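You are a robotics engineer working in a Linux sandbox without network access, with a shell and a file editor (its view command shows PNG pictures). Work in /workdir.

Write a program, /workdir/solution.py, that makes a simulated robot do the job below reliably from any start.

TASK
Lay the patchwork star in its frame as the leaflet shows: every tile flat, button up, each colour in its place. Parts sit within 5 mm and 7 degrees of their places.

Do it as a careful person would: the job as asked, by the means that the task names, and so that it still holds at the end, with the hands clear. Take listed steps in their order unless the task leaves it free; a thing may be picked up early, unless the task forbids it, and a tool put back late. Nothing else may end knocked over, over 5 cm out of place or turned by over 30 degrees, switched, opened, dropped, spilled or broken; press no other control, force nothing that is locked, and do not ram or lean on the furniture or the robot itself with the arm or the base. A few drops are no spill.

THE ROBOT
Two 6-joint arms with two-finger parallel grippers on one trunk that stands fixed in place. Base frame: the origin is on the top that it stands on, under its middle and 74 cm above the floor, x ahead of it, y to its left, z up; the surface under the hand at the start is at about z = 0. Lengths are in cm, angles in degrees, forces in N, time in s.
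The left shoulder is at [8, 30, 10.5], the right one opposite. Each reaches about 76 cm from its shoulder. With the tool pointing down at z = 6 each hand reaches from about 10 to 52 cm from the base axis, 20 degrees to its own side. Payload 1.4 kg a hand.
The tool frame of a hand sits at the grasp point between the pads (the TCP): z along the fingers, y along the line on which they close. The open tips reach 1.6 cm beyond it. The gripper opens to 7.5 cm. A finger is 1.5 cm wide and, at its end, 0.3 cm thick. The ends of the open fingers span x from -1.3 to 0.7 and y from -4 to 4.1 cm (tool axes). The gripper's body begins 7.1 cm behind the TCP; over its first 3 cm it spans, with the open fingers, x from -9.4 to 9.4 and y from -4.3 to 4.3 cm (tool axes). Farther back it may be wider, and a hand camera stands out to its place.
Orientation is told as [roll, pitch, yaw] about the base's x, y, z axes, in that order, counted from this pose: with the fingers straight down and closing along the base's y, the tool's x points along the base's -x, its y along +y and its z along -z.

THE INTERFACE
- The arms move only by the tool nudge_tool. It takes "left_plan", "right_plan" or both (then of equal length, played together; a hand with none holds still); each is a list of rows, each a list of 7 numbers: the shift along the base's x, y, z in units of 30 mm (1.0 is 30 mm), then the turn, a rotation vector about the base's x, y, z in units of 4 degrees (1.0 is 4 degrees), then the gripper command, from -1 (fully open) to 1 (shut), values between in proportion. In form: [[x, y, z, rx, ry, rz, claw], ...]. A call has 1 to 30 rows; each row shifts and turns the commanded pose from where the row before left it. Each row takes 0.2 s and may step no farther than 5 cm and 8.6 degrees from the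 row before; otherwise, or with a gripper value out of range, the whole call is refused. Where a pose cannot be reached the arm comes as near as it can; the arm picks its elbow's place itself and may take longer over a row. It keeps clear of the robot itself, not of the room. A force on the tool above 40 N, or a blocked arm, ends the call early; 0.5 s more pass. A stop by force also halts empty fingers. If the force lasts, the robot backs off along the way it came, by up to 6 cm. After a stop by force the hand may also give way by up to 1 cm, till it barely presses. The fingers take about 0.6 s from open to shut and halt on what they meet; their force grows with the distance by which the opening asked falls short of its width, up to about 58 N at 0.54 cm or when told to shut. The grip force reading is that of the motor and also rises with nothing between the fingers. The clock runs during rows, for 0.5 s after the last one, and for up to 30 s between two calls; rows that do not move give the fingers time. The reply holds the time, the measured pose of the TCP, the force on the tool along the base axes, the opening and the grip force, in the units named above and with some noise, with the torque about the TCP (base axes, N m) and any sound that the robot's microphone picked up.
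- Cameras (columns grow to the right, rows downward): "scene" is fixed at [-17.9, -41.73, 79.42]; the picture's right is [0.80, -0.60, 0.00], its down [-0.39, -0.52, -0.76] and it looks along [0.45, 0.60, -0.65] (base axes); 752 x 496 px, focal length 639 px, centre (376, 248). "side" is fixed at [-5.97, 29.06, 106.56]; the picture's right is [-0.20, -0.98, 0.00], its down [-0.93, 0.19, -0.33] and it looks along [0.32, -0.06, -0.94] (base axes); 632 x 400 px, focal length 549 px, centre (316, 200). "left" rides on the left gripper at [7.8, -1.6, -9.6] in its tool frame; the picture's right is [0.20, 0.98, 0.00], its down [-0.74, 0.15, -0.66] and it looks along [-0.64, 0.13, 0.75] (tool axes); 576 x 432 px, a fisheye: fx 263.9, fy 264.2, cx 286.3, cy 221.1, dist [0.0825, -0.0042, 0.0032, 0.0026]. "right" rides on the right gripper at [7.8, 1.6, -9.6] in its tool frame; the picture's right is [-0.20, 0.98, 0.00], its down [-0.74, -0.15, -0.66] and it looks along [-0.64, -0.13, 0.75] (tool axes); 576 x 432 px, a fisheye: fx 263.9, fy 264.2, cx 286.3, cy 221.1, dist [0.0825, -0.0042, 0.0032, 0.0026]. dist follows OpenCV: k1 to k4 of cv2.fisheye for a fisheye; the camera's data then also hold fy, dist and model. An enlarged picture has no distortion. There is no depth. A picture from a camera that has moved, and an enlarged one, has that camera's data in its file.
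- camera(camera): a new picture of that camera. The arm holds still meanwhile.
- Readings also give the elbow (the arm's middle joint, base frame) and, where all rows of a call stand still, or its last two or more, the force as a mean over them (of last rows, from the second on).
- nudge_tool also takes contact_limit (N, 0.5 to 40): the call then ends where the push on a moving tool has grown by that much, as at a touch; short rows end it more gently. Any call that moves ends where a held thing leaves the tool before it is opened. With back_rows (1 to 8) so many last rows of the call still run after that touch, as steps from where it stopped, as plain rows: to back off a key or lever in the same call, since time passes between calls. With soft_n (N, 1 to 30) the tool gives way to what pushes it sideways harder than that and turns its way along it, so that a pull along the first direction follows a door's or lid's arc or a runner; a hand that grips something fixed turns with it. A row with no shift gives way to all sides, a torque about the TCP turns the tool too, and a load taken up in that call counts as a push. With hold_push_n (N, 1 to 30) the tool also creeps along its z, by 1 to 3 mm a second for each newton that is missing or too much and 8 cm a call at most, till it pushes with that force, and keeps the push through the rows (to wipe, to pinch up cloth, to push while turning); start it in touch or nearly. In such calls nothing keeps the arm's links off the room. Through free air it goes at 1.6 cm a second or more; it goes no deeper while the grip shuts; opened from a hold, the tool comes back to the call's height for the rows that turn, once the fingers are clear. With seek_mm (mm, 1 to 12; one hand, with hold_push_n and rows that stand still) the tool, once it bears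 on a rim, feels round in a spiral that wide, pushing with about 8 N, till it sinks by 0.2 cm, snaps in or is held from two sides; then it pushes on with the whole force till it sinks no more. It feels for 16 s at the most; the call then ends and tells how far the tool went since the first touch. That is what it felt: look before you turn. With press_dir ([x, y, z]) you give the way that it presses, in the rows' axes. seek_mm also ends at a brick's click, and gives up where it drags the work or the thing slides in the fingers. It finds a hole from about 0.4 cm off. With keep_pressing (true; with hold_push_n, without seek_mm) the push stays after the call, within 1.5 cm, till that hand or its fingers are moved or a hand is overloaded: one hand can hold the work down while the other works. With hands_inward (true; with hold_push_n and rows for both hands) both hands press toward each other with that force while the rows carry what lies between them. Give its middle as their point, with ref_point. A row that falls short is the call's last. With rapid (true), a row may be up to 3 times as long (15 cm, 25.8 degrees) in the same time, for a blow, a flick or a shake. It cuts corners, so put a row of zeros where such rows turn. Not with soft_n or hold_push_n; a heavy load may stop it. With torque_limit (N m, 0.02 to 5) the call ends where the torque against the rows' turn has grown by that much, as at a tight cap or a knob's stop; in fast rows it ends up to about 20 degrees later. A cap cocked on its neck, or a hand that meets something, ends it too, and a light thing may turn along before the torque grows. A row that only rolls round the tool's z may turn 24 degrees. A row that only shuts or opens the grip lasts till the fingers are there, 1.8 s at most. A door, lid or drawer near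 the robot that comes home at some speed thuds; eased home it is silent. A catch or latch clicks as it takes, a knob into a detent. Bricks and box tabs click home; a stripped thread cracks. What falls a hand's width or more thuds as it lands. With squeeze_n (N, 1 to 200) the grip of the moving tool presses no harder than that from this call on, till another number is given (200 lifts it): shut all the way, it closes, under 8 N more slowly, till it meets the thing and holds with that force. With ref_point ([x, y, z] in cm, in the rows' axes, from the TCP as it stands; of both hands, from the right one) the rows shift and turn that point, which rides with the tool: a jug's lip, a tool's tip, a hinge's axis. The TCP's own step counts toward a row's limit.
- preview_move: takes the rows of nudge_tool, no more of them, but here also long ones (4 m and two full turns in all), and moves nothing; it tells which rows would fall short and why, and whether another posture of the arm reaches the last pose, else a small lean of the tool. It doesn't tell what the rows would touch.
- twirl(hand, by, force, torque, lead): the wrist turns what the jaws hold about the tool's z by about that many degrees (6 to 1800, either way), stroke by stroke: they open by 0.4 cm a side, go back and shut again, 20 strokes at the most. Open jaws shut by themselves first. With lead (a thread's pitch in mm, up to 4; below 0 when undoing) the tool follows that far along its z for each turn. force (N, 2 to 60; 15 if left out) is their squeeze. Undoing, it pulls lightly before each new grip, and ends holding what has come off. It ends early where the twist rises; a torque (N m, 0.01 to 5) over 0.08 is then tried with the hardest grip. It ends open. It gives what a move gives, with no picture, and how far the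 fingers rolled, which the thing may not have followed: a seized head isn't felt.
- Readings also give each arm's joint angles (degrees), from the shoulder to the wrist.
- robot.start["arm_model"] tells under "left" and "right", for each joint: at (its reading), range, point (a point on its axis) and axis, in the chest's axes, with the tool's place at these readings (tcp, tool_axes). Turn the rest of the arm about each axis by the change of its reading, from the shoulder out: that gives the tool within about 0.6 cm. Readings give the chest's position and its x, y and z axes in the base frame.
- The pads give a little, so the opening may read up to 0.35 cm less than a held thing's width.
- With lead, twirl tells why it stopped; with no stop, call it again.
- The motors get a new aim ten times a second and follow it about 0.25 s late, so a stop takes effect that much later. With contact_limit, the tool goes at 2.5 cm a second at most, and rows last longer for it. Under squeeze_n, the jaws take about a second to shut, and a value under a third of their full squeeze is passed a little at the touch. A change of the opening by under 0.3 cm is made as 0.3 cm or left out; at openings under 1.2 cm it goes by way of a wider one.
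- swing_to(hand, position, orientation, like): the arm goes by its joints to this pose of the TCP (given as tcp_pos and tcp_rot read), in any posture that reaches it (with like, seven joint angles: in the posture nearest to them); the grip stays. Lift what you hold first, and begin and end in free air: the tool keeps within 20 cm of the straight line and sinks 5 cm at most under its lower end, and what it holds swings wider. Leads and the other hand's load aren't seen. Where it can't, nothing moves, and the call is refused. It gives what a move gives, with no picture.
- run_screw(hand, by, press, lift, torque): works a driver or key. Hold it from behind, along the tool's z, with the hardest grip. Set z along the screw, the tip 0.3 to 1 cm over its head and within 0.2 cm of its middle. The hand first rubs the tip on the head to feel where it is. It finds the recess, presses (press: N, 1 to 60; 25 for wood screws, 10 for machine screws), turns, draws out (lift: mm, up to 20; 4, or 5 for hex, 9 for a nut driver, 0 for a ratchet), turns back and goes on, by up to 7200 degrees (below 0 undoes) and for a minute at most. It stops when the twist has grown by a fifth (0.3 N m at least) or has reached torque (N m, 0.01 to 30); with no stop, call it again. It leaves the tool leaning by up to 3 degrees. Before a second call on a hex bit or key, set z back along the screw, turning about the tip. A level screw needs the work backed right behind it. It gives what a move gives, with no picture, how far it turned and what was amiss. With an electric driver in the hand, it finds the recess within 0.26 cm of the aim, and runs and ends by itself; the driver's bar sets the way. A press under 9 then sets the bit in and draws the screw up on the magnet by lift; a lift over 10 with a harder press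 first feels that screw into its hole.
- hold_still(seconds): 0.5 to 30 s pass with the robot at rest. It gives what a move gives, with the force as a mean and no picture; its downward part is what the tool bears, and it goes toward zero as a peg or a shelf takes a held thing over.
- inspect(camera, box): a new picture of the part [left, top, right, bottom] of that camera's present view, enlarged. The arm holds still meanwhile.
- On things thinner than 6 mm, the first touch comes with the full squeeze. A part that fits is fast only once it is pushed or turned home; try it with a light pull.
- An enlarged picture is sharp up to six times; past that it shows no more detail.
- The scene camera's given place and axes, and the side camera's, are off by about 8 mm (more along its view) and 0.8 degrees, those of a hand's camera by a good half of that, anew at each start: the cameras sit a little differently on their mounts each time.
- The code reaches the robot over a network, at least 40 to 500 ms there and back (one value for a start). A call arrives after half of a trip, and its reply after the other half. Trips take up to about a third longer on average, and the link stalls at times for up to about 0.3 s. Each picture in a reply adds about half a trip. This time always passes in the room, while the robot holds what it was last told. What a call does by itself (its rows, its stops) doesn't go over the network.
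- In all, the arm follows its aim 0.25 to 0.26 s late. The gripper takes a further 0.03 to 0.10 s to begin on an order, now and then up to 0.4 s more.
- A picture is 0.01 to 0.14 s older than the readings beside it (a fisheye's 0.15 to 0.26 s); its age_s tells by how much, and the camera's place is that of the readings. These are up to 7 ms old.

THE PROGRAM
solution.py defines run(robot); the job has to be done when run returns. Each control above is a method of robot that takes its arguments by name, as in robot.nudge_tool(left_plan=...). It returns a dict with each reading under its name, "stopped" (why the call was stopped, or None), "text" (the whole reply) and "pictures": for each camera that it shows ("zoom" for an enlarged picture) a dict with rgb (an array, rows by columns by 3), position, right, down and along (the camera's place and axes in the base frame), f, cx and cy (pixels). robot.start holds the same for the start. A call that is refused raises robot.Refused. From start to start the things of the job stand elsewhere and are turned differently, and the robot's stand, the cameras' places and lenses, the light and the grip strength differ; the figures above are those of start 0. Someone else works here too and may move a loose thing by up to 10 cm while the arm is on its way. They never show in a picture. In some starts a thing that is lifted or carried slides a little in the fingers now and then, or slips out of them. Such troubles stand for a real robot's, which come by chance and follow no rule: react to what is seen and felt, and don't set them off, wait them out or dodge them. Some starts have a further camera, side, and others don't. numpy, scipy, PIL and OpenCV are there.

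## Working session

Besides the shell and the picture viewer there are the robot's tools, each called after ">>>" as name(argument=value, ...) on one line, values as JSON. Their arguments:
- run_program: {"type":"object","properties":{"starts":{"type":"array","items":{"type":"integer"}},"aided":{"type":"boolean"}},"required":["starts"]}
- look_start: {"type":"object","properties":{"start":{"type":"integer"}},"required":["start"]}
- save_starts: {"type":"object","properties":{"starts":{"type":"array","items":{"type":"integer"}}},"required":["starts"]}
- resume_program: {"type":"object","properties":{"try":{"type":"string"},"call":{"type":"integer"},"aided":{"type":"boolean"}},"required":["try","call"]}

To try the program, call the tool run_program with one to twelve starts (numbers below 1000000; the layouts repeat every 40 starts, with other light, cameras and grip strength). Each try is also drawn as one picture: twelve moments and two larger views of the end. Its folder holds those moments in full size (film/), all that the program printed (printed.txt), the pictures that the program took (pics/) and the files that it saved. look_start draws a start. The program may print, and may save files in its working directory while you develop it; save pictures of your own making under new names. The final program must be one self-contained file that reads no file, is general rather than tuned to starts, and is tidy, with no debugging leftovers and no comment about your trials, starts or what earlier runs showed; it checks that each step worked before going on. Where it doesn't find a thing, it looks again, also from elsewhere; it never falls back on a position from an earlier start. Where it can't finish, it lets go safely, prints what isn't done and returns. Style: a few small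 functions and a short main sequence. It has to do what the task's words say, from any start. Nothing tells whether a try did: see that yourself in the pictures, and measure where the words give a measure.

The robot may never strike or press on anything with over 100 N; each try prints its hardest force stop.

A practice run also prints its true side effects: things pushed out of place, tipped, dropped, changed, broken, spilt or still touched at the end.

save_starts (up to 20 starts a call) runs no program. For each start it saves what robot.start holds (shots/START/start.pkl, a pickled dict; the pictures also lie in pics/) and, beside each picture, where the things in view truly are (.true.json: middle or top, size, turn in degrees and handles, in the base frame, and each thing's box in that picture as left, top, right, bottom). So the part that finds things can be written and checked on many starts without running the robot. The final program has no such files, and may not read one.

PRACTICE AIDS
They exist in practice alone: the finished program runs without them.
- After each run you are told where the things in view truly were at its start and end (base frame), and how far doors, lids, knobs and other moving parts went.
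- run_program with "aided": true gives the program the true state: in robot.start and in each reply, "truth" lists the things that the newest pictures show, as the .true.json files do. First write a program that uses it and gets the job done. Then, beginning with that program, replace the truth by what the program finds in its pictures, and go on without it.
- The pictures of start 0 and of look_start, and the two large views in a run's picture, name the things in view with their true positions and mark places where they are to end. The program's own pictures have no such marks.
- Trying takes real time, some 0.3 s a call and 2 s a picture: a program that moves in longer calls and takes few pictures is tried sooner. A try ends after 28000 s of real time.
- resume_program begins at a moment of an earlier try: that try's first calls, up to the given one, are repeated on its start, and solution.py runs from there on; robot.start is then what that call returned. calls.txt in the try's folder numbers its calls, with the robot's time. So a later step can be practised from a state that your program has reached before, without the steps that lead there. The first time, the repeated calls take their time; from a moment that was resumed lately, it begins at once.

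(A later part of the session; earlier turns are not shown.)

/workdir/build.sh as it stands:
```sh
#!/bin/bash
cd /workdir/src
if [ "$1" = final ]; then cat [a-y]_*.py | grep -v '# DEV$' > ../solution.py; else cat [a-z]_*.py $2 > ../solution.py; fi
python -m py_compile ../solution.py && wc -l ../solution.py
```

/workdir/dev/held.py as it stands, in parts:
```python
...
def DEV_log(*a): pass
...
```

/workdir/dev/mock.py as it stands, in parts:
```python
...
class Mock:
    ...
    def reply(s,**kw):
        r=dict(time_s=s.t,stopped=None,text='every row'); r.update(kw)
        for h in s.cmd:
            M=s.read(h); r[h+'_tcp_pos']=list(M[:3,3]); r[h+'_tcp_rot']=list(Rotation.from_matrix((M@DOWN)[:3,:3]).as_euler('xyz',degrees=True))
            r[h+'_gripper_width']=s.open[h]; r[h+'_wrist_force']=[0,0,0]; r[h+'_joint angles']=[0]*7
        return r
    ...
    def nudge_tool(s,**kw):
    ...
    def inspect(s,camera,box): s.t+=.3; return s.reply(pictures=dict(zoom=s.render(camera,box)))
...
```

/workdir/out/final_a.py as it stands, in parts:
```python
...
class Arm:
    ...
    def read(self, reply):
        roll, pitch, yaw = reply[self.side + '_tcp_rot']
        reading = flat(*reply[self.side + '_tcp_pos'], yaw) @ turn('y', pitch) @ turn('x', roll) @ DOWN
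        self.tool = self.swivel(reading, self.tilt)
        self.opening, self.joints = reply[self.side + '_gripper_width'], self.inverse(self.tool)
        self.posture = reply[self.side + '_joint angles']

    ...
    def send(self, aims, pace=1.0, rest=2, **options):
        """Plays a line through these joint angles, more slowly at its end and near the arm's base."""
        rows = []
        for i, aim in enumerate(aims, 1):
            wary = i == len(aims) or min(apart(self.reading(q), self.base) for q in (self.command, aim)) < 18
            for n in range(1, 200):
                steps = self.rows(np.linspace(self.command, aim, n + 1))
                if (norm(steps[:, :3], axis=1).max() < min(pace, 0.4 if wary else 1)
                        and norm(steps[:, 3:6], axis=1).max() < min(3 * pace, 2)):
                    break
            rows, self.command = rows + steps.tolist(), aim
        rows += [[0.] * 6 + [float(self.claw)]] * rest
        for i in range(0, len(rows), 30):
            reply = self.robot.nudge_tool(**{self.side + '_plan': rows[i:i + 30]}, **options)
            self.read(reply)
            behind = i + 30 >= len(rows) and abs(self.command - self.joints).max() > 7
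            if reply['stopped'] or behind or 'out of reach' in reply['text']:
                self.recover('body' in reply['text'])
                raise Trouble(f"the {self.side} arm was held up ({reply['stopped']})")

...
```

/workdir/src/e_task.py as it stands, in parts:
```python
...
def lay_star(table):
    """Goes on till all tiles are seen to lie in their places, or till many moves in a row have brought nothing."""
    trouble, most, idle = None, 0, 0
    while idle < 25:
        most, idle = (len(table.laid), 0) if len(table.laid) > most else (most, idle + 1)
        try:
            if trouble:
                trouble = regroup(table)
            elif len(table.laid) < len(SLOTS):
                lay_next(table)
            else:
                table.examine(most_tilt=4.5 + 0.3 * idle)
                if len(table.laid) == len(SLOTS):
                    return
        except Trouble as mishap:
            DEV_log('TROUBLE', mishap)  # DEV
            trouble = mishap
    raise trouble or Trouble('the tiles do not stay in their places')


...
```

View /workdir/out/a.png

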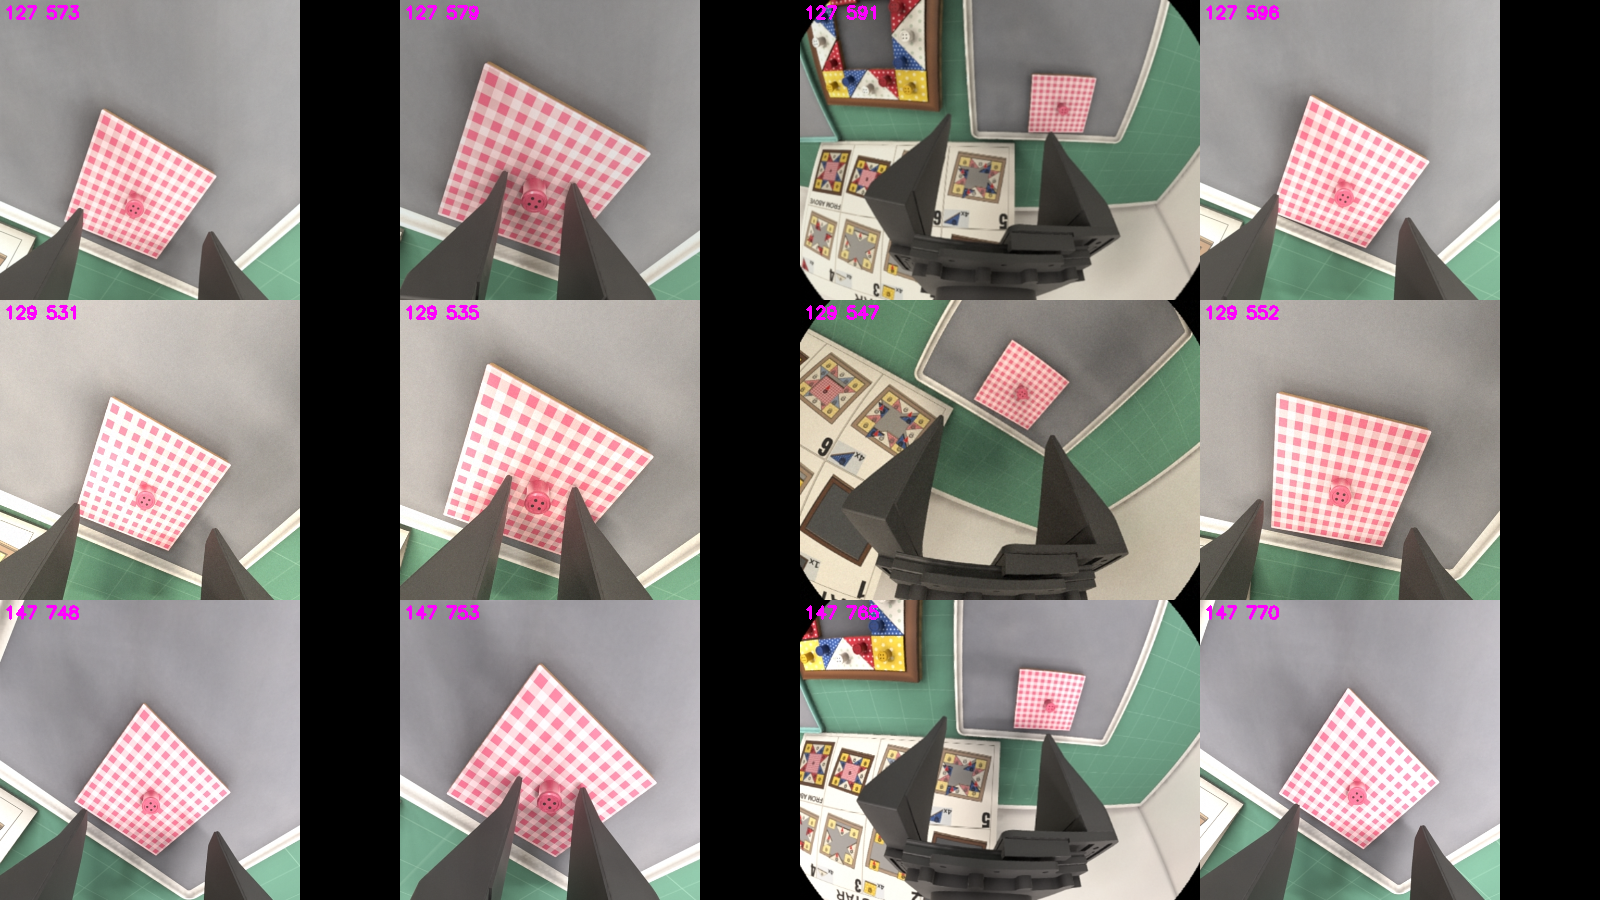

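```bash
cd /workdir; cat > solution.py <<'E'
import numpy as np
def run(robot):
    side = 'left'
    def do(rows, tag, **kw):
        r = robot.nudge_tool(left_plan=[[float(x) for x in row] for row in rows], **kw)
        print(tag, r[side + '_tcp_pos'], r[side + '_gripper_width'], r[side + '_grip_force'], r['stopped'])
        return r
    def z(dz, n, c): return [[0, 0, dz / 3 / n, 0, 0, 0, c]] * n + [[0] * 6 + [c]] * 2
    s = robot.start
    print(s[side + '_tcp_pos'], s[side + '_tcp_rot'], s[side + '_gripper_width'])
    do(z(-0.25, 2, 0.12), 'lower')
    for k in range(7):
        do([[0] * 6 + [1]] * 7, f'{k} shut', squeeze_n=30)
        r = do(z(4, 6, 1), '  lift')
        robot.inspect(camera=side, box=[140, 20, 440, 320])
        if r['stopped']:
            break
        do(z(-3.8, 8, 1), '  down')
        do([[0] * 6 + [0.12]] * 4, '  open')
E
```

```text
(no output)
```

>>> resume_program(try="022_start127", call=581)

```text
start 127: the program ran to its end; ended at 996 s after 4 calls; force stops 0; side effects: none; picture: runs/023_start127/film.png
truly, at the start (base frame, cm): patchwork frame middle [28.2, 28.6, 1.0], turned -97.0 degrees; pink centre tile middle [38.0, 55.0, 1.7], turned -87.0 degrees; red point tile middle [19.7, 8.6, 1.7], turned -177.0 degrees; red point tile middle [26.9, -6.6, 1.7], turned -94.0 degrees; red point tile middle [34.1, 1.0, 1.7], turned 2.0 degrees; red point tile middle [41.3, 8.6, 1.7], turned 88.0 degrees; blue point tile middle [19.7, 1.0, 1.7], turned -87.0 degrees; blue point tile middle [26.9, 8.6, 1.7], turned -4.0 degrees; blue point tile middle [34.1, -6.6, 1.7], turned 92.0 degrees; blue point tile middle [41.3, 1.0, 1.7], turned 178.0 degrees; white triangle tile middle [6.5, 55.3,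 1.2], turned -149.0 degrees; white triangle tile middle [8.8, 46.9, 1.2], turned 173.0 degrees; white triangle tile middle [23.1, 61.1, 1.7], turned 170.0 degrees; white triangle tile middle [24.1, 50.6, 1.7], turned 137.0 degrees; yellow corner tile middle [2.4, 10.1, 1.2], turned -21.0 degrees; yellow corner tile middle [26.9, 1.0, 1.7], turned -94.0 degrees
truly, at the end (base frame, cm): patchwork frame middle [28.1, 28.4, 1.0], turned -97.0 degrees; pink centre tile middle [38.4, 55.1, 1.7], turned -87.0 degrees; red point tile middle [35.1, 29.9, 2.4], turned -97.0 degrees; red point tile middle [26.5, 35.5, 2.4], turned -7.0 degrees; red point tile middle [21.2, 26.9, 2.4], turned 82.0 degrees; red point tile middle [29.7, 21.5, 2.4], turned 173.0 degrees; blue point tile middle [34.6, 25.3, 2.4], turned -7.0 degrees; blue point tile middle [31.3, 34.9, 2.4], turned 83.0 degrees; blue point tile middle [25.0, 21.9, 2.4], turned -97.0 degrees; blue point tile middle [21.6, 31.5, 2.4], turned 173.0 degrees; white triangle tile middle [21.3, 29.2, 2.4], turned -97.0 degrees; white triangle tile middle [27.2, 21.7, 2.4], turned -7.0 degrees; white triangle tile middle [29.0, 35.1, 2.4], turned 173.0 degrees; white triangle tile middle [34.9, 27.7, 2.4], turned 83.0 degrees; yellow corner tile middle [22.1, 36.0, 2.4], turned -97.0 degrees; yellow corner tile middle [20.5, 22.5, 2.4], turned -7.0 degrees
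[37.55, 55.39, 3.19] [0.2, -2.0, 19.4] 3.46
lower [37.59, 55.41, 3.16] 3.44 0.2 None
0 shut [37.62, 55.5, 3.16] 1.19 29.4 None
  lift [37.85, 55.61, 6.11] 0.0 2.3 stopped in row 8 (left hand): the held thing left the tool; the commanded pose is now the measured one
```

```bash
cd /workdir; python - <<'E'
s=open('solution.py').read()
s=s.replace("do(z(-0.25, 2, 0.12), 'lower')","do(z(-1.1, 4, 0.12), 'lower')")
s=s.replace("        r = do(z(4, 6, 1), '  lift')\n","        robot.inspect(camera=side, box=[220, 110, 360, 250])\n        for j in range(5):\n            r = do(z(1, 2, 1), '  lift')\n            robot.inspect(camera=side, box=[220, 110, 360, 250])\n            if r['stopped']: break\n").replace("        robot.inspect(camera=side, box=[140, 20, 440, 320])\n","").replace("z(-3.8, 8, 1)","z(-4.8, 8, 1)").replace("range(7)","range(2)")
open('solution.py','w').write(s)
E
```

```text
(no output)
```

>>> resume_program(try="022_start127", call=581)

```text
start 127: the program ran to its end; ended at 1023 s after 29 calls; force stops 0; side effects: none; picture: runs/024_start127/film.png
truly, at the start (base frame, cm): patchwork frame middle [28.2, 28.6, 1.0], turned -97.0 degrees; pink centre tile middle [38.0, 55.0, 1.7], turned -87.0 degrees; red point tile middle [19.7, 8.6, 1.7], turned -177.0 degrees; red point tile middle [26.9, -6.6, 1.7], turned -94.0 degrees; red point tile middle [34.1, 1.0, 1.7], turned 2.0 degrees; red point tile middle [41.3, 8.6, 1.7], turned 88.0 degrees; blue point tile middle [19.7, 1.0, 1.7], turned -87.0 degrees; blue point tile middle [26.9, 8.6, 1.7], turned -4.0 degrees; blue point tile middle [34.1, -6.6, 1.7], turned 92.0 degrees; blue point tile middle [41.3, 1.0, 1.7], turned 178.0 degrees; white triangle tile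 middle [6.5, 55.3, 1.2], turned -149.0 degrees; white triangle tile middle [8.8, 46.9, 1.2], turned 173.0 degrees; white triangle tile middle [23.1, 61.1, 1.7], turned 170.0 degrees; white triangle tile middle [24.1, 50.6, 1.7], turned 137.0 degrees; yellow corner tile middle [2.4, 10.1, 1.2], turned -21.0 degrees; yellow corner tile middle [26.9, 1.0, 1.7], turned -94.0 degrees
truly, at the end (base frame, cm): patchwork frame middle [28.1, 28.4, 1.0], turned -97.0 degrees; pink centre tile middle [38.4, 55.2, 1.7], turned -89.0 degrees; red point tile middle [35.1, 29.9, 2.4], turned -97.0 degrees; red point tile middle [26.5, 35.5, 2.4], turned -7.0 degrees; red point tile middle [21.2, 26.9, 2.4], turned 82.0 degrees; red point tile middle [29.7, 21.5, 2.4], turned 173.0 degrees; blue point tile middle [34.6, 25.3, 2.4], turned -7.0 degrees; blue point tile middle [31.3, 34.9, 2.4], turned 83.0 degrees; blue point tile middle [25.0, 21.9, 2.4], turned -97.0 degrees; blue point tile middle [21.6, 31.5, 2.4], turned 173.0 degrees; white triangle tile middle [21.3, 29.2, 2.4], turned -97.0 degrees; white triangle tile middle [27.2, 21.7, 2.4], turned -7.0 degrees; white triangle tile middle [29.0, 35.1, 2.4], turned 173.0 degrees; white triangle tile middle [34.9, 27.7, 2.4], turned 83.0 degrees; yellow corner tile middle [22.1, 36.0, 2.4], turned -97.0 degrees; yellow corner tile middle [20.5, 22.5, 2.4], turned -7.0 degrees
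[37.55, 55.39, 3.19] [0.2, -2.0, 19.4] 3.46
lower [37.57, 55.41, 3.09] 3.44 0.0 None
0 shut [37.62, 55.48, 3.1] 1.19 28.3 None
  lift [37.57, 55.45, 3.15] 1.19 27.8 None
  lift [37.76, 55.63, 3.87] 1.19 29.1 None
  lift [37.79, 55.65, 4.78] 1.19 28.2 None
  lift [37.69, 55.59, 5.59] 1.19 28.5 None
  lift [37.81, 55.68, 6.77] 1.19 28.5 None
  down [37.85, 55.72, 3.34] 1.19 28.5 None
  open [37.86, 55.74, 3.28] 3.29 0.0 None
1 shut [37.85, 55.73, 3.26] 1.19 29.7 None
  lift [37.75, 55.7, 3.35] 1.19 29.1 None
  lift [37.55, 55.53, 3.89] 1.19 29.9 None
  lift [37.57, 55.54, 4.71] 1.19 29.7 None
  lift [37.64, 55.6, 5.81] 1.19 29.5 None
  lift [37.83, 55.72, 7.09] 1.19 29.6 None
  down [37.85, 55.81, 3.49] 1.19 29.9 None
  open [37.8, 55.79, 3.44] 3.29 0.0 None
```

```bash
cd /workdir; python - <<'E'
p='/workdir/src/e_task.py'; s=open(p).read()
old="""            DEV_log('TROUBLE', mishap)  # DEV
"""
assert old in s; s=s.replace(old,old+"""            print(f'Looking again, as {mishap}.')
""")
open(p,'w').write(s)
p='/workdir/src/d_arm.py'; s=open(p).read()
old="""({reply['stopped']})")"""
assert old in s; s=s.replace(old,"""({reply['stopped'] or 'short of its aim'})")""")
open(p,'w').write(s)
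E
./build.sh final; diff solution.py out/final_a.py; cp solution.py out/final_b.py
```

```text
1175 ../solution.py
551c551
<                 raise Trouble(f"the {self.side} arm was held up ({reply['stopped'] or 'short of its aim'})")
---
>                 raise Trouble(f"the {self.side} arm was held up ({reply['stopped']})")
1160d1159
<             print(f'Looking again, as {mishap}.')
```

>>> run_program(starts=[165,168,170,172,173,174,176,177,179,184,185,188])

```text
start 165: the program ran to its end; ended at 1052 s after 649 calls; force stops 0; side effects: none; picture: runs/025_start165/film.png
truly, at the start (base frame, cm): patchwork frame middle [25.9, 28.7, 1.0], turned -85.0 degrees; pink centre tile middle [38.0, 55.0, 1.7], turned -87.0 degrees; red point tile middle [19.7, 8.6, 1.7], turned -177.0 degrees; red point tile middle [26.9, -6.6, 1.7], turned -94.0 degrees; red point tile middle [34.1, 1.0, 1.7], turned 2.0 degrees; red point tile middle [41.3, 8.6, 1.7], turned 88.0 degrees; blue point tile middle [19.7, 1.0, 1.7], turned -87.0 degrees; blue point tile middle [26.9, 8.6, 1.7], turned -4.0 degrees; blue point tile middle [34.1, -6.6, 1.7], turned 92.0 degrees; blue point tile middle [41.3, 1.0, 1.7], turned 178.0 degrees; white triangle tile middle [5.1, 60.6, 1.2], turned 13.0 degrees; white triangle tile middle [7.9, 46.9, 1.2], turned -128.0 degrees; white triangle tile middle [27.5, 61.0, 1.7], turned -88.0 degrees; white triangle tile middle [23.5, 49.6, 1.7], turned -174.0 degrees; yellow corner tile middle [19.7, -6.6, 1.7], turned -87.0 degrees; yellow corner tile middle [26.9, 1.0, 1.7], turned -94.0 degrees
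truly, at the end (base frame, cm): patchwork frame middle [25.6, 28.1, 1.0], turned -84.0 degrees; pink centre tile middle [25.6, 28.2, 2.4], turned -83.0 degrees; red point tile middle [32.1, 31.2, 2.4], turned -84.0 degrees; red point tile middle [22.6, 34.7, 2.4], turned 6.0 degrees; red point tile middle [19.1, 25.1, 2.4], turned 96.0 degrees; red point tile middle [28.5, 21.6, 2.4], turned -176.0 degrees; blue point tile middle [24.0, 21.1, 2.4], turned -84.0 degrees; blue point tile middle [32.6, 26.8, 2.4], turned 6.0 degrees; blue point tile middle [27.2, 35.2, 2.4], turned 96.0 degrees; blue point tile middle [18.6, 29.7, 2.4], turned -175.0 degrees; white triangle tile middle [26.2, 21.4, 2.4], turned 6.0 degrees; white triangle tile middle [32.4, 29.0, 2.4], turned 96.0 degrees; white triangle tile middle [18.9, 27.3, 2.4], turned -84.0 degrees; white triangle tile middle [24.9, 34.9, 2.4], turned -174.0 degrees; yellow corner tile middle [19.5, 20.7, 2.4], turned 6.0 degrees; yellow corner tile middle [31.7, 35.6, 2.4], turned 6.0 degrees
The star is laid.

start 168: the program ran to its end; ended at 1200 s after 747 calls; force stops 0; side effects: none; picture: runs/025_start168/film.png
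truly, at the start (base frame, cm): patchwork frame middle [29.9, 12.8, 1.0], turned -83.0 degrees; pink centre tile middle [43.0, 40.0, 1.7], turned -87.0 degrees; red point tile middle [24.7, -6.4, 1.7], turned -177.0 degrees; red point tile middle [31.9, -21.6, 1.7], turned -94.0 degrees; red point tile middle [39.8, -12.7, 1.7], turned -4.0 degrees; red point tile middle [46.3, -6.4, 1.7], turned 88.0 degrees; blue point tile middle [24.7, -14.0, 1.7], turned -87.0 degrees; blue point tile middle [31.9, -6.4, 1.7], turned -4.0 degrees; blue point tile middle [39.1, -21.6, 1.7], turned 92.0 degrees; blue point tile middle [46.3, -14.0, 1.7], turned 178.0 degrees; white triangle tile middle [12.5, 44.5, 1.2], turned 149.0 degrees; white triangle tile middle [25.0, 34.0, 1.7], turned -94.0 degrees; white triangle tile middle [29.7, 47.4, 1.7], turned -6.0 degrees; white triangle tile middle [32.2, 31.7, 1.7], turned 95.0 degrees; yellow corner tile middle [24.7, -21.6, 1.7], turned -87.0 degrees; yellow corner tile middle [31.9, -14.0, 1.7], turned -94.0 degrees
truly, at the end (base frame, cm): patchwork frame middle [29.6, 12.5, 1.0], turned -84.0 degrees; pink centre tile middle [29.7, 12.6, 2.4], turned -174.0 degrees; red point tile middle [36.2, 15.4, 2.4], turned -84.0 degrees; red point tile middle [26.7, 19.0, 2.4], turned 6.0 degrees; red point tile middle [32.8, 6.0, 2.4], turned -174.0 degrees; red point tile middle [23.1, 9.4, 2.4], turned 96.0 degrees; blue point tile middle [31.2, 19.5, 2.4], turned 96.0 degrees; blue point tile middle [36.7, 10.9, 2.4], turned 6.0 degrees; blue point tile middle [28.0, 5.6, 2.4], turned -84.0 degrees; blue point tile middle [22.6, 14.1, 2.4], turned -173.0 degrees; white triangle tile middle [30.4, 5.7, 2.4], turned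 7.0 degrees; white triangle tile middle [28.9, 19.3, 2.4], turned -174.0 degrees; white triangle tile middle [22.9, 11.8, 2.4], turned -83.0 degrees; white triangle tile middle [36.4, 13.1, 2.4], turned 96.0 degrees; yellow corner tile middle [22.1, 18.5, 2.4], turned 96.0 degrees; yellow corner tile middle [23.6, 5.0, 2.4], turned -84.0 degrees
The star is laid.

start 170: the program ran to its end; ended at 1293 s after 634 calls; force stops 0; side effects: none; picture: runs/025_start170/film.png
truly, at the start (base frame, cm): patchwork frame middle [26.7, 26.8, 1.0], turned -93.0 degrees; pink centre tile middle [38.0, 55.0, 1.7], turned -87.0 degrees; red point tile middle [19.7, 8.6, 1.7], turned -177.0 degrees; red point tile middle [26.9, -6.6, 1.7], turned -94.0 degrees; red point tile middle [34.1, 1.0, 1.7], turned 2.0 degrees; red point tile middle [41.3, 8.6, 1.7], turned 88.0 degrees; blue point tile middle [19.7, 1.0, 1.7], turned -87.0 degrees; blue point tile middle [26.9, 8.6, 1.7], turned -4.0 degrees; blue point tile middle [34.1, -6.6, 1.7], turned 92.0 degrees; blue point tile middle [41.3, 1.0, 1.7], turned 178.0 degrees; white triangle tile middle [6.9, 67.8, 1.2], turned -97.0 degrees; white triangle tile middle [21.7, 46.1, 1.7], turned -143.0 degrees; white triangle tile middle [27.5, 61.0, 1.7], turned -88.0 degrees; white triangle tile middle [5.1, 47.3, 1.2], turned 50.0 degrees; yellow corner tile middle [19.7, -6.6, 1.7], turned -87.0 degrees; yellow corner tile middle [26.9, 1.0, 1.7], turned -94.0 degrees
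truly, at the end (base frame, cm): patchwork frame middle [26.7, 26.7, 1.0], turned -93.0 degrees; pink centre tile middle [26.7, 26.8, 2.4], turned -93.0 degrees; red point tile middle [33.6, 28.8, 2.4], turned -93.0 degrees; red point tile middle [24.6, 33.7, 2.4], turned -3.0 degrees; red point tile middle [19.8, 24.7, 2.4], turned 87.0 degrees; red point tile middle [28.5, 19.8, 2.4], turned 178.0 degrees; blue point tile middle [33.4, 24.0, 2.4], turned -3.0 degrees; blue point tile middle [29.3, 33.4, 2.4], turned 87.0 degrees; blue point tile middle [24.0, 20.0, 2.4], turned -93.0 degrees; blue point tile middle [20.0, 29.4, 2.4], turned 177.0 degrees; white triangle tile middle [26.9, 33.5, 2.4], turned 177.0 degrees; white triangle tile middle [33.5, 26.3, 2.4], turned 87.0 degrees; white triangle tile middle [19.9, 27.0, 2.4], turned -93.0 degrees; white triangle tile middle [26.2, 19.9, 2.4], turned -3.0 degrees; yellow corner tile middle [33.8, 33.2, 2.4], turned -3.0 degrees; yellow corner tile middle [19.5, 20.3, 2.4], turned -3.0 degrees
The star is laid.

start 172: the program ran to its end; ended at 1104 s after 696 calls; force stops 0; side effects: none; picture: runs/025_start172/film.png
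truly, at the start (base frame, cm): patchwork frame middle [30.3, 13.7, 1.0], turned -86.0 degrees; pink centre tile middle [43.0, 40.0, 1.7], turned -87.0 degrees; red point tile middle [24.7, -6.4, 1.7], turned -177.0 degrees; red point tile middle [31.9, -21.6, 1.7], turned -94.0 degrees; red point tile middle [39.1, -14.0, 1.7], turned 2.0 degrees; red point tile middle [46.3, -6.4, 1.7], turned 88.0 degrees; blue point tile middle [24.7, -14.0, 1.7], turned -87.0 degrees; blue point tile middle [31.9, -6.4, 1.7], turned -4.0 degrees; blue point tile middle [39.1, -21.6, 1.7], turned 92.0 degrees; blue point tile middle [46.3, -14.0, 1.7], turned 178.0 degrees; white triangle tile middle [17.7, 56.6, 1.2], turned 123.0 degrees; white triangle tile middle [28.8, 32.4, 1.7], turned 159.0 degrees; white triangle tile middle [32.5, 46.0, 1.7], turned -88.0 degrees; white triangle tile middle [14.9, 38.8, 1.2], turned 23.0 degrees; yellow corner tile middle [14.2, -5.6, 1.2], turned 34.0 degrees; yellow corner tile middle [31.9, -14.0, 1.7], turned -94.0 degrees
truly, at the end (base frame, cm): patchwork frame middle [30.3, 13.7, 1.0], turned -86.0 degrees; pink centre tile middle [30.4, 13.8, 2.4], turned -175.0 degrees; red point tile middle [36.9, 16.4, 2.4], turned -86.0 degrees; red point tile middle [27.5, 20.3, 2.4], turned 4.0 degrees; red point tile middle [23.7, 10.8, 2.4], turned 94.0 degrees; red point tile middle [33.1, 7.1, 2.4], turned -176.0 degrees; blue point tile middle [32.1, 20.7, 2.4], turned 93.0 degrees; blue point tile middle [37.3, 11.8, 2.4], turned 4.0 degrees; blue point tile middle [23.5, 15.6, 2.4], turned -175.0 degrees; blue point tile middle [28.6, 6.7, 2.4], turned -86.0 degrees; white triangle tile middle [30.9, 7.0, 2.4], turned 4.0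 degrees; white triangle tile middle [37.1, 14.1, 2.4], turned 94.0 degrees; white triangle tile middle [29.8, 20.5, 2.4], turned -176.0 degrees; white triangle tile middle [23.5, 13.2, 2.4], turned -86.0 degrees; yellow corner tile middle [23.0, 20.0, 2.4], turned -176.0 degrees; yellow corner tile middle [37.6, 7.4, 2.4], turned -86.0 degrees
The star is laid.

start 173: the program ran to its end; ended at 1160 s after 664 calls; force stops 0; side effects: none; picture: runs/025_start173/film.png
truly, at the start (base frame, cm): patchwork frame middle [28.1, 8.1, 1.0], turned -93.0 degrees; pink centre tile middle [37.3, 35.0, 1.7], turned -85.0 degrees; red point tile middle [19.7, -11.4, 1.7], turned -177.0 degrees; red point tile middle [26.9, -26.6, 1.7], turned -94.0 degrees; red point tile middle [34.1, -19.0, 1.7], turned 2.0 degrees; red point tile middle [41.3, -11.4, 1.7], turned 88.0 degrees; blue point tile middle [19.7, -19.0, 1.7], turned -87.0 degrees; blue point tile middle [26.9, -11.4, 1.7], turned -4.0 degrees; blue point tile middle [34.1, -26.6, 1.7], turned 92.0 degrees; blue point tile middle [41.3, -19.0, 1.7], turned 178.0 degrees; white triangle tile middle [5.2, 46.1, 1.2], turned -25.0 degrees; white triangle tile middle [19.5, 28.5, 1.7], turned -92.0 degrees; white triangle tile middle [22.8, 39.6, 1.7], turned 55.0 degrees; white triangle tile middle [27.0, 28.7, 1.7], turned -90.0 degrees; yellow corner tile middle [19.7, -26.6, 1.7], turned -87.0 degrees; yellow corner tile middle [26.9, -19.0, 1.7], turned -94.0 degrees
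truly, at the end (base frame, cm): patchwork frame middle [27.8, 7.8, 1.0], turned -93.0 degrees; pink centre tile middle [28.0, 7.9, 2.4], turned 177.0 degrees; red point tile middle [34.8, 9.8, 2.4], turned -93.0 degrees; red point tile middle [26.1, 14.7, 2.4], turned -3.0 degrees; red point tile middle [20.9, 5.7, 2.4], turned 87.0 degrees; red point tile middle [29.8, 1.0, 2.4], turned 177.0 degrees; blue point tile middle [34.5, 5.1, 2.4], turned -3.0 degrees; blue point tile middle [30.6, 14.5, 2.4], turned 87.0 degrees; blue point tile middle [21.3, 10.5, 2.4], turned 177.0 degrees; blue point tile middle [25.2, 1.1, 2.4], turned -93.0 degrees; white triangle tile middle [34.6, 7.3, 2.4], turned 87.0 degrees; white triangle tile middle [28.3, 14.6, 2.4], turned 177.0 degrees; white triangle tile middle [27.6, 1.0, 2.4], turned -3.0 degrees; white triangle tile middle [21.1, 8.1, 2.4], turned -93.0 degrees; yellow corner tile middle [20.7, 1.3, 2.4], turned -3.0 degrees; yellow corner tile middle [34.3, 0.6, 2.4], turned -93.0 degrees
The star is laid.

start 174: the program ran to its end; ended at 1238 s after 705 calls; force stops 0; side effects: none; picture: runs/025_start174/film.png
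truly, at the start (base frame, cm): patchwork frame middle [31.4, 13.2, 1.0], turned -93.0 degrees; pink centre tile middle [43.0, 40.0, 1.7], turned -87.0 degrees; red point tile middle [24.7, -6.4, 1.7], turned -177.0 degrees; red point tile middle [31.9, -21.6, 1.7], turned -94.0 degrees; red point tile middle [39.1, -14.0, 1.7], turned 2.0 degrees; red point tile middle [46.3, -6.4, 1.7], turned 88.0 degrees; blue point tile middle [24.7, -14.0, 1.7], turned -87.0 degrees; blue point tile middle [31.9, -6.4, 1.7], turned -4.0 degrees; blue point tile middle [39.1, -21.6, 1.7], turned 92.0 degrees; blue point tile middle [46.3, -14.0, 1.7], turned 178.0 degrees; white triangle tile middle [13.7, 40.1, 1.2], turned 174.0 degrees; white triangle tile middle [25.0, 34.0, 1.7], turned -94.0 degrees; white triangle tile middle [27.1, 47.4, 1.7], turned 137.0 degrees; white triangle tile middle [32.5, 34.0, 1.7], turned -92.0 degrees; yellow corner tile middle [14.3, -6.1, 1.2], turned 31.0 degrees; yellow corner tile middle [31.9, -14.0, 1.7], turned -94.0 degrees
truly, at the end (base frame, cm): patchwork frame middle [31.2, 13.1, 1.0], turned -93.0 degrees; pink centre tile middle [31.3, 13.2, 2.4], turned -93.0 degrees; red point tile middle [38.1, 15.1, 2.4], turned -93.0 degrees; red point tile middle [29.1, 20.0, 2.4], turned -3.0 degrees; red point tile middle [24.3, 11.1, 2.4], turned 86.0 degrees; red point tile middle [33.2, 6.2, 2.4], turned 177.0 degrees; blue point tile middle [33.8, 19.8, 2.4], turned 87.0 degrees; blue point tile middle [37.9, 10.4, 2.4], turned -3.0 degrees; blue point tile middle [24.4, 15.7, 2.4], turned 177.0 degrees; blue point tile middle [28.5, 6.4, 2.4], turned -92.0 degrees; white triangle tile middle [31.0, 6.3, 2.4], turned -3.0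 degrees; white triangle tile middle [31.5, 19.9, 2.4], turned 177.0 degrees; white triangle tile middle [38.0, 12.6, 2.4], turned 87.0 degrees; white triangle tile middle [24.4, 13.4, 2.4], turned -93.0 degrees; yellow corner tile middle [38.3, 19.6, 2.4], turned 87.0 degrees; yellow corner tile middle [24.1, 6.6, 2.4], turned -93.0 degrees
The star is laid.

start 176: the program ran to its end; ended at 968 s after 631 calls; force stops 0; side effects: none; picture: runs/025_start176/film.png
truly, at the start (base frame, cm): patchwork frame middle [30.5, 3.0, 1.0], turned -90.0 degrees; pink centre tile middle [43.0, 30.0, 1.7], turned -87.0 degrees; red point tile middle [24.7, -16.4, 1.7], turned -177.0 degrees; red point tile middle [31.9, -31.6, 1.7], turned -94.0 degrees; red point tile middle [39.1, -24.0, 1.7], turned 2.0 degrees; red point tile middle [46.3, -16.4, 1.7], turned 88.0 degrees; blue point tile middle [24.7, -24.0, 1.7], turned -87.0 degrees; blue point tile middle [31.9, -16.4, 1.7], turned -4.0 degrees; blue point tile middle [39.1, -31.6, 1.7], turned 92.0 degrees; blue point tile middle [46.3, -24.0, 1.7], turned 178.0 degrees; white triangle tile middle [25.0, 36.0, 1.7], turned -87.0 degrees; white triangle tile middle [25.0, 24.0, 1.7], turned -94.0 degrees; white triangle tile middle [32.5, 36.0, 1.7], turned -88.0 degrees; white triangle tile middle [32.5, 24.0, 1.7], turned -92.0 degrees; yellow corner tile middle [16.1, -12.9, 1.2], turned -2.0 degrees; yellow corner tile middle [31.9, -24.0, 1.7], turned -94.0 degrees
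truly, at the end (base frame, cm): patchwork frame middle [30.0, 2.7, 1.0], turned -90.0 degrees; pink centre tile middle [30.1, 2.8, 2.4], turned 180.0 degrees; red point tile middle [36.8, 5.0, 2.4], turned -90.0 degrees; red point tile middle [27.8, 9.5, 2.4], turned 0.0 degrees; red point tile middle [23.2, 0.3, 2.4], turned 90.0 degrees; red point tile middle [32.2, -4.2, 2.4], turned -180.0 degrees; blue point tile middle [36.8, 0.3, 2.4], turned 0.0 degrees; blue point tile middle [32.4, 9.5, 2.4], turned 90.0 degrees; blue point tile middle [23.3, 5.0, 2.4], turned 180.0 degrees; blue point tile middle [27.6, -4.1, 2.4], turned -90.0 degrees; white triangle tile middle [36.8, 2.6, 2.4], turned 90.0 degrees; white triangle tile middle [29.8, -4.2, 2.4], turned 0.0 degrees; white triangle tile middle [30.2, 9.5, 2.4], turned 180.0 degrees; white triangle tile middle [23.2, 2.6, 2.4], turned -90.0 degrees; yellow corner tile middle [36.8, 9.4, 2.4], turned 90.0 degrees; yellow corner tile middle [23.2, -4.1, 2.4], turned -90.0 degrees
The star is laid.

start 177: the program ran to its end; ended at 1158 s after 748 calls; force stops 0; side effects: none; picture: runs/025_start177/film.png
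truly, at the start (base frame, cm): patchwork frame middle [31.3, 2.4, 1.0], turned -94.0 degrees; pink centre tile middle [42.6, 30.3, 1.7], turned -88.0 degrees; red point tile middle [24.7, -16.4, 1.7], turned -177.0 degrees; red point tile middle [31.9, -31.6, 1.7], turned -94.0 degrees; red point tile middle [39.1, -24.0, 1.7], turned 2.0 degrees; red point tile middle [46.3, -16.4, 1.7], turned 88.0 degrees; blue point tile middle [24.7, -24.0, 1.7], turned -87.0 degrees; blue point tile middle [31.9, -16.4, 1.7], turned -4.0 degrees; blue point tile middle [39.1, -31.6, 1.7], turned 92.0 degrees; blue point tile middle [46.3, -24.0, 1.7], turned 178.0 degrees; white triangle tile middle [24.6, 36.5, 1.7], turned -88.0 degrees; white triangle tile middle [25.1, 23.0, 1.7], turned -89.0 degrees; white triangle tile middle [32.1, 36.4, 1.7], turned -89.0 degrees; white triangle tile middle [32.0, 24.4, 1.7], turned -93.0 degrees; yellow corner tile middle [24.7, -31.6, 1.7], turned -87.0 degrees; yellow corner tile middle [31.9, -24.0, 1.7], turned -94.0 degrees
truly, at the end (base frame, cm): patchwork frame middle [31.3, 2.4, 1.0], turned -94.0 degrees; pink centre tile middle [31.3, 2.4, 2.4], turned -94.0 degrees; red point tile middle [33.1, -4.6, 2.4], turned 176.0 degrees; red point tile middle [38.3, 4.2, 2.4], turned -93.0 degrees; red point tile middle [29.6, 9.2, 2.4], turned -4.0 degrees; red point tile middle [24.4, 0.5, 2.4], turned 86.0 degrees; blue point tile middle [28.6, -4.3, 2.4], turned -94.0 degrees; blue point tile middle [37.9, -0.4, 2.4], turned -4.0 degrees; blue point tile middle [34.1, 9.0, 2.4], turned 86.0 degrees; blue point tile middle [24.6, 5.2, 2.4], turned 176.0 degrees; white triangle tile middle [38.1, 1.8, 2.4], turned 86.0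 degrees; white triangle tile middle [30.9, -4.4, 2.4], turned -4.0 degrees; white triangle tile middle [31.7, 9.2, 2.4], turned 176.0 degrees; white triangle tile middle [24.5, 2.7, 2.4], turned -94.0 degrees; yellow corner tile middle [24.0, -3.9, 2.4], turned -4.0 degrees; yellow corner tile middle [37.6, -4.9, 2.4], turned -94.0 degrees
Looking again, as the white tile does not go into its place.
The star is laid.

start 179: the program ran to its end; ended at 1061 s after 626 calls; force stops 0; side effects: none; picture: runs/025_start179/film.png
truly, at the start (base frame, cm): patchwork frame middle [30.5, -8.0, 1.0], turned -91.0 degrees; pink centre tile middle [43.0, 20.0, 1.7], turned -87.0 degrees; red point tile middle [24.7, -26.4, 1.7], turned -177.0 degrees; red point tile middle [31.9, -41.6, 1.7], turned -94.0 degrees; red point tile middle [39.1, -34.0, 1.7], turned 2.0 degrees; red point tile middle [46.3, -26.4, 1.7], turned 88.0 degrees; blue point tile middle [24.7, -34.0, 1.7], turned -87.0 degrees; blue point tile middle [31.9, -26.4, 1.7], turned -4.0 degrees; blue point tile middle [39.1, -41.6, 1.7], turned 92.0 degrees; blue point tile middle [46.3, -34.0, 1.7], turned 178.0 degrees; white triangle tile middle [14.9, 22.1, 1.2], turned -111.0 degrees; white triangle tile middle [9.9, 7.4, 1.2], turned 105.0 degrees; white triangle tile middle [27.5, 24.6, 1.7], turned 145.0 degrees; white triangle tile middle [32.5, 14.0, 1.7], turned -92.0 degrees; yellow corner tile middle [24.7, -41.6, 1.7], turned -87.0 degrees; yellow corner tile middle [31.9, -34.0, 1.7], turned -94.0 degrees
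truly, at the end (base frame, cm): patchwork frame middle [30.5, -8.0, 1.0], turned -91.0 degrees; pink centre tile middle [30.4, -7.9, 2.4], turned -91.0 degrees; red point tile middle [37.4, -5.8, 2.4], turned -89.0 degrees; red point tile middle [28.2, -1.1, 2.4], turned -1.0 degrees; red point tile middle [23.6, -10.2, 2.4], turned 90.0 degrees; red point tile middle [32.7, -14.9, 2.4], turned 180.0 degrees; blue point tile middle [37.3, -10.5, 2.4], turned -1.0 degrees; blue point tile middle [33.0, -1.2, 2.4], turned 89.0 degrees; blue point tile middle [23.7, -5.6, 2.4], turned 179.0 degrees; blue point tile middle [28.1, -14.8, 2.4], turned -90.0 degrees; white triangle tile middle [30.6, -1.2, 2.4], turned 179.0 degrees; white triangle tile middle [30.3, -14.8, 2.4], turned -1.0 degrees; white triangle tile middle [37.3, -8.2, 2.4], turned 89.0 degrees; white triangle tile middle [23.7, -7.9, 2.4], turned -91.0 degrees; yellow corner tile middle [23.6, -14.7, 2.4], turned -1.0 degrees; yellow corner tile middle [23.8, -1.1, 2.4], turned -1.0 degrees
Looking again, as the white tile is no longer where it lay.
The star is laid.

start 184: the program ran to its end; ended at 1218 s after 769 calls; force stops 0; side effects: none; picture: runs/025_start184/film.png
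truly, at the start (base frame, cm): patchwork frame middle [31.3, 21.9, 1.0], turned -91.0 degrees; pink centre tile middle [43.0, 50.0, 1.7], turned -87.0 degrees; red point tile middle [24.7, 3.6, 1.7], turned -177.0 degrees; red point tile middle [31.9, -11.6, 1.7], turned -94.0 degrees; red point tile middle [39.1, -4.0, 1.7], turned 2.0 degrees; red point tile middle [46.3, 3.6, 1.7], turned 88.0 degrees; blue point tile middle [24.7, -4.0, 1.7], turned -87.0 degrees; blue point tile middle [31.9, 3.6, 1.7], turned -4.0 degrees; blue point tile middle [39.1, -11.6, 1.7], turned 92.0 degrees; blue point tile middle [46.3, -4.0, 1.7], turned 178.0 degrees; white triangle tile middle [12.7, 53.9, 1.2], turned 13.0 degrees; white triangle tile middle [11.3, 44.2, 1.2], turned 143.0 degrees; white triangle tile middle [29.9, 57.3, 1.7], turned 119.0 degrees; white triangle tile middle [31.1, 43.5, 1.7], turned -103.0 degrees; yellow corner tile middle [24.7, -11.6, 1.7], turned -87.0 degrees; yellow corner tile middle [31.9, -4.0, 1.7], turned -94.0 degrees
truly, at the end (base frame, cm): patchwork frame middle [31.1, 21.6, 1.0], turned -90.0 degrees; pink centre tile middle [31.0, 21.7, 2.4], turned -91.0 degrees; red point tile middle [33.2, 14.7, 2.4], turned 180.0 degrees; red point tile middle [37.8, 23.9, 2.4], turned -91.0 degrees; red point tile middle [28.9, 28.4, 2.4], turned 0.0 degrees; red point tile middle [24.3, 19.3, 2.4], turned 90.0 degrees; blue point tile middle [28.7, 14.8, 2.4], turned -91.0 degrees; blue point tile middle [37.8, 19.2, 2.4], turned -1.0 degrees; blue point tile middle [33.4, 28.4, 2.4], turned 90.0 degrees; blue point tile middle [24.3, 24.0, 2.4], turned 179.0 degrees; white triangle tile middle [24.3, 21.5, 2.4], turned -90.0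 degrees; white triangle tile middle [30.9, 14.8, 2.4], turned 0.0 degrees; white triangle tile middle [37.9, 21.8, 2.4], turned 90.0 degrees; white triangle tile middle [31.1, 28.4, 2.4], turned 180.0 degrees; yellow corner tile middle [37.8, 28.3, 2.4], turned -1.0 degrees; yellow corner tile middle [24.4, 28.5, 2.4], turned -1.0 degrees
The star is laid.

start 185: the program ran to its end; ended at 1060 s after 628 calls; force stops 0; side effects: none; picture: runs/025_start185/film.png
truly, at the start (base frame, cm): patchwork frame middle [34.1, 3.0, 1.0], turned -100.0 degrees; pink centre tile middle [43.0, 30.0, 1.7], turned -87.0 degrees; red point tile middle [24.7, -16.4, 1.7], turned -177.0 degrees; red point tile middle [31.9, -31.6, 1.7], turned -94.0 degrees; red point tile middle [39.1, -24.0, 1.7], turned 2.0 degrees; red point tile middle [46.3, -16.4, 1.7], turned 88.0 degrees; blue point tile middle [24.7, -24.0, 1.7], turned -87.0 degrees; blue point tile middle [31.9, -16.4, 1.7], turned -4.0 degrees; blue point tile middle [39.1, -31.6, 1.7], turned 92.0 degrees; blue point tile middle [46.3, -24.0, 1.7], turned 178.0 degrees; white triangle tile middle [25.0, 36.0, 1.7], turned -87.0 degrees; white triangle tile middle [22.9, 23.3, 1.7], turned 125.0 degrees; white triangle tile middle [32.5, 36.0, 1.7], turned -88.0 degrees; white triangle tile middle [32.5, 24.0, 1.7], turned -92.0 degrees; yellow corner tile middle [10.7, -12.4, 1.2], turned -90.0 degrees; yellow corner tile middle [31.9, -24.0, 1.7], turned -94.0 degrees
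truly, at the end (base frame, cm): patchwork frame middle [33.8, 2.8, 1.0], turned -100.0 degrees; pink centre tile middle [33.9, 2.9, 2.4], turned -101.0 degrees; red point tile middle [41.0, 3.9, 2.4], turned -100.0 degrees; red point tile middle [32.8, 9.9, 2.4], turned -11.0 degrees; red point tile middle [26.7, 1.7, 2.4], turned 80.0 degrees; red point tile middle [34.8, -4.3, 2.4], turned 170.0 degrees; blue point tile middle [40.1, -0.8, 2.4], turned -11.0 degrees; blue point tile middle [37.1, 9.1, 2.4], turned 79.0 degrees; blue point tile middle [27.5, 6.3, 2.4], turned 169.0 degrees; blue point tile middle [30.2, -3.5, 2.4], turned -101.0 degrees; white triangle tile middle [35.0, 9.5, 2.4], turned 170.0 degrees; white triangle tile middle [40.5, 1.5, 2.4], turned 80.0 degrees; white triangle tile middle [27.1, 3.9, 2.4], turned -100.0 degrees; white triangle tile middle [32.6, -3.9, 2.4], turned -10.0 degrees; yellow corner tile middle [41.7, 8.3, 2.4], turned -10.0 degrees; yellow corner tile middle [39.3, -5.1, 2.4], turned -100.0 degrees
The star is laid.

start 188: the program ran to its end; ended at 1128 s after 728 calls; force stops 0; side effects: none; picture: runs/025_start188/film.png
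truly, at the start (base frame, cm): patchwork frame middle [30.5, 3.8, 1.0], turned -85.0 degrees; pink centre tile middle [43.0, 30.0, 1.7], turned -87.0 degrees; red point tile middle [24.7, -16.4, 1.7], turned -177.0 degrees; red point tile middle [31.9, -31.6, 1.7], turned -94.0 degrees; red point tile middle [39.1, -24.0, 1.7], turned 2.0 degrees; red point tile middle [46.3, -16.4, 1.7], turned 88.0 degrees; blue point tile middle [24.7, -24.0, 1.7], turned -87.0 degrees; blue point tile middle [31.9, -16.4, 1.7], turned -4.0 degrees; blue point tile middle [39.1, -31.6, 1.7], turned 92.0 degrees; blue point tile middle [46.3, -24.0, 1.7], turned 178.0 degrees; white triangle tile middle [22.7, 37.0, 1.7], turned 109.0 degrees; white triangle tile middle [25.0, 24.0, 1.7], turned -94.0 degrees; white triangle tile middle [12.4, 19.2, 1.2], turned 85.0 degrees; white triangle tile middle [33.3, 30.2, 1.7], turned 105.0 degrees; yellow corner tile middle [15.4, -13.0, 1.2], turned -180.0 degrees; yellow corner tile middle [31.9, -24.0, 1.7], turned -94.0 degrees
truly, at the end (base frame, cm): patchwork frame middle [30.5, 3.8, 1.0], turned -85.0 degrees; pink centre tile middle [30.4, 3.6, 2.4], turned -84.0 degrees; red point tile middle [33.4, -2.8, 2.4], turned -175.0 degrees; red point tile middle [37.0, 6.8, 2.4], turned -84.0 degrees; red point tile middle [27.5, 10.3, 2.4], turned 5.0 degrees; red point tile middle [23.9, 0.8, 2.4], turned 96.0 degrees; blue point tile middle [28.9, -3.3, 2.4], turned -85.0 degrees; blue point tile middle [37.4, 2.0, 2.4], turned 6.0 degrees; blue point tile middle [32.2, 10.8, 2.4], turned 95.0 degrees; blue point tile middle [23.4, 5.5, 2.4], turned -175.0 degrees; white triangle tile middle [23.7, 3.0, 2.4], turned -85.0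 degrees; white triangle tile middle [29.7, 10.5, 2.4], turned -175.0 degrees; white triangle tile middle [37.2, 4.5, 2.4], turned 96.0 degrees; white triangle tile middle [31.2, -3.0, 2.4], turned 5.0 degrees; yellow corner tile middle [36.6, 11.2, 2.4], turned -85.0 degrees; yellow corner tile middle [24.3, -3.6, 2.4], turned -84.0 degrees
The star is laid.
```

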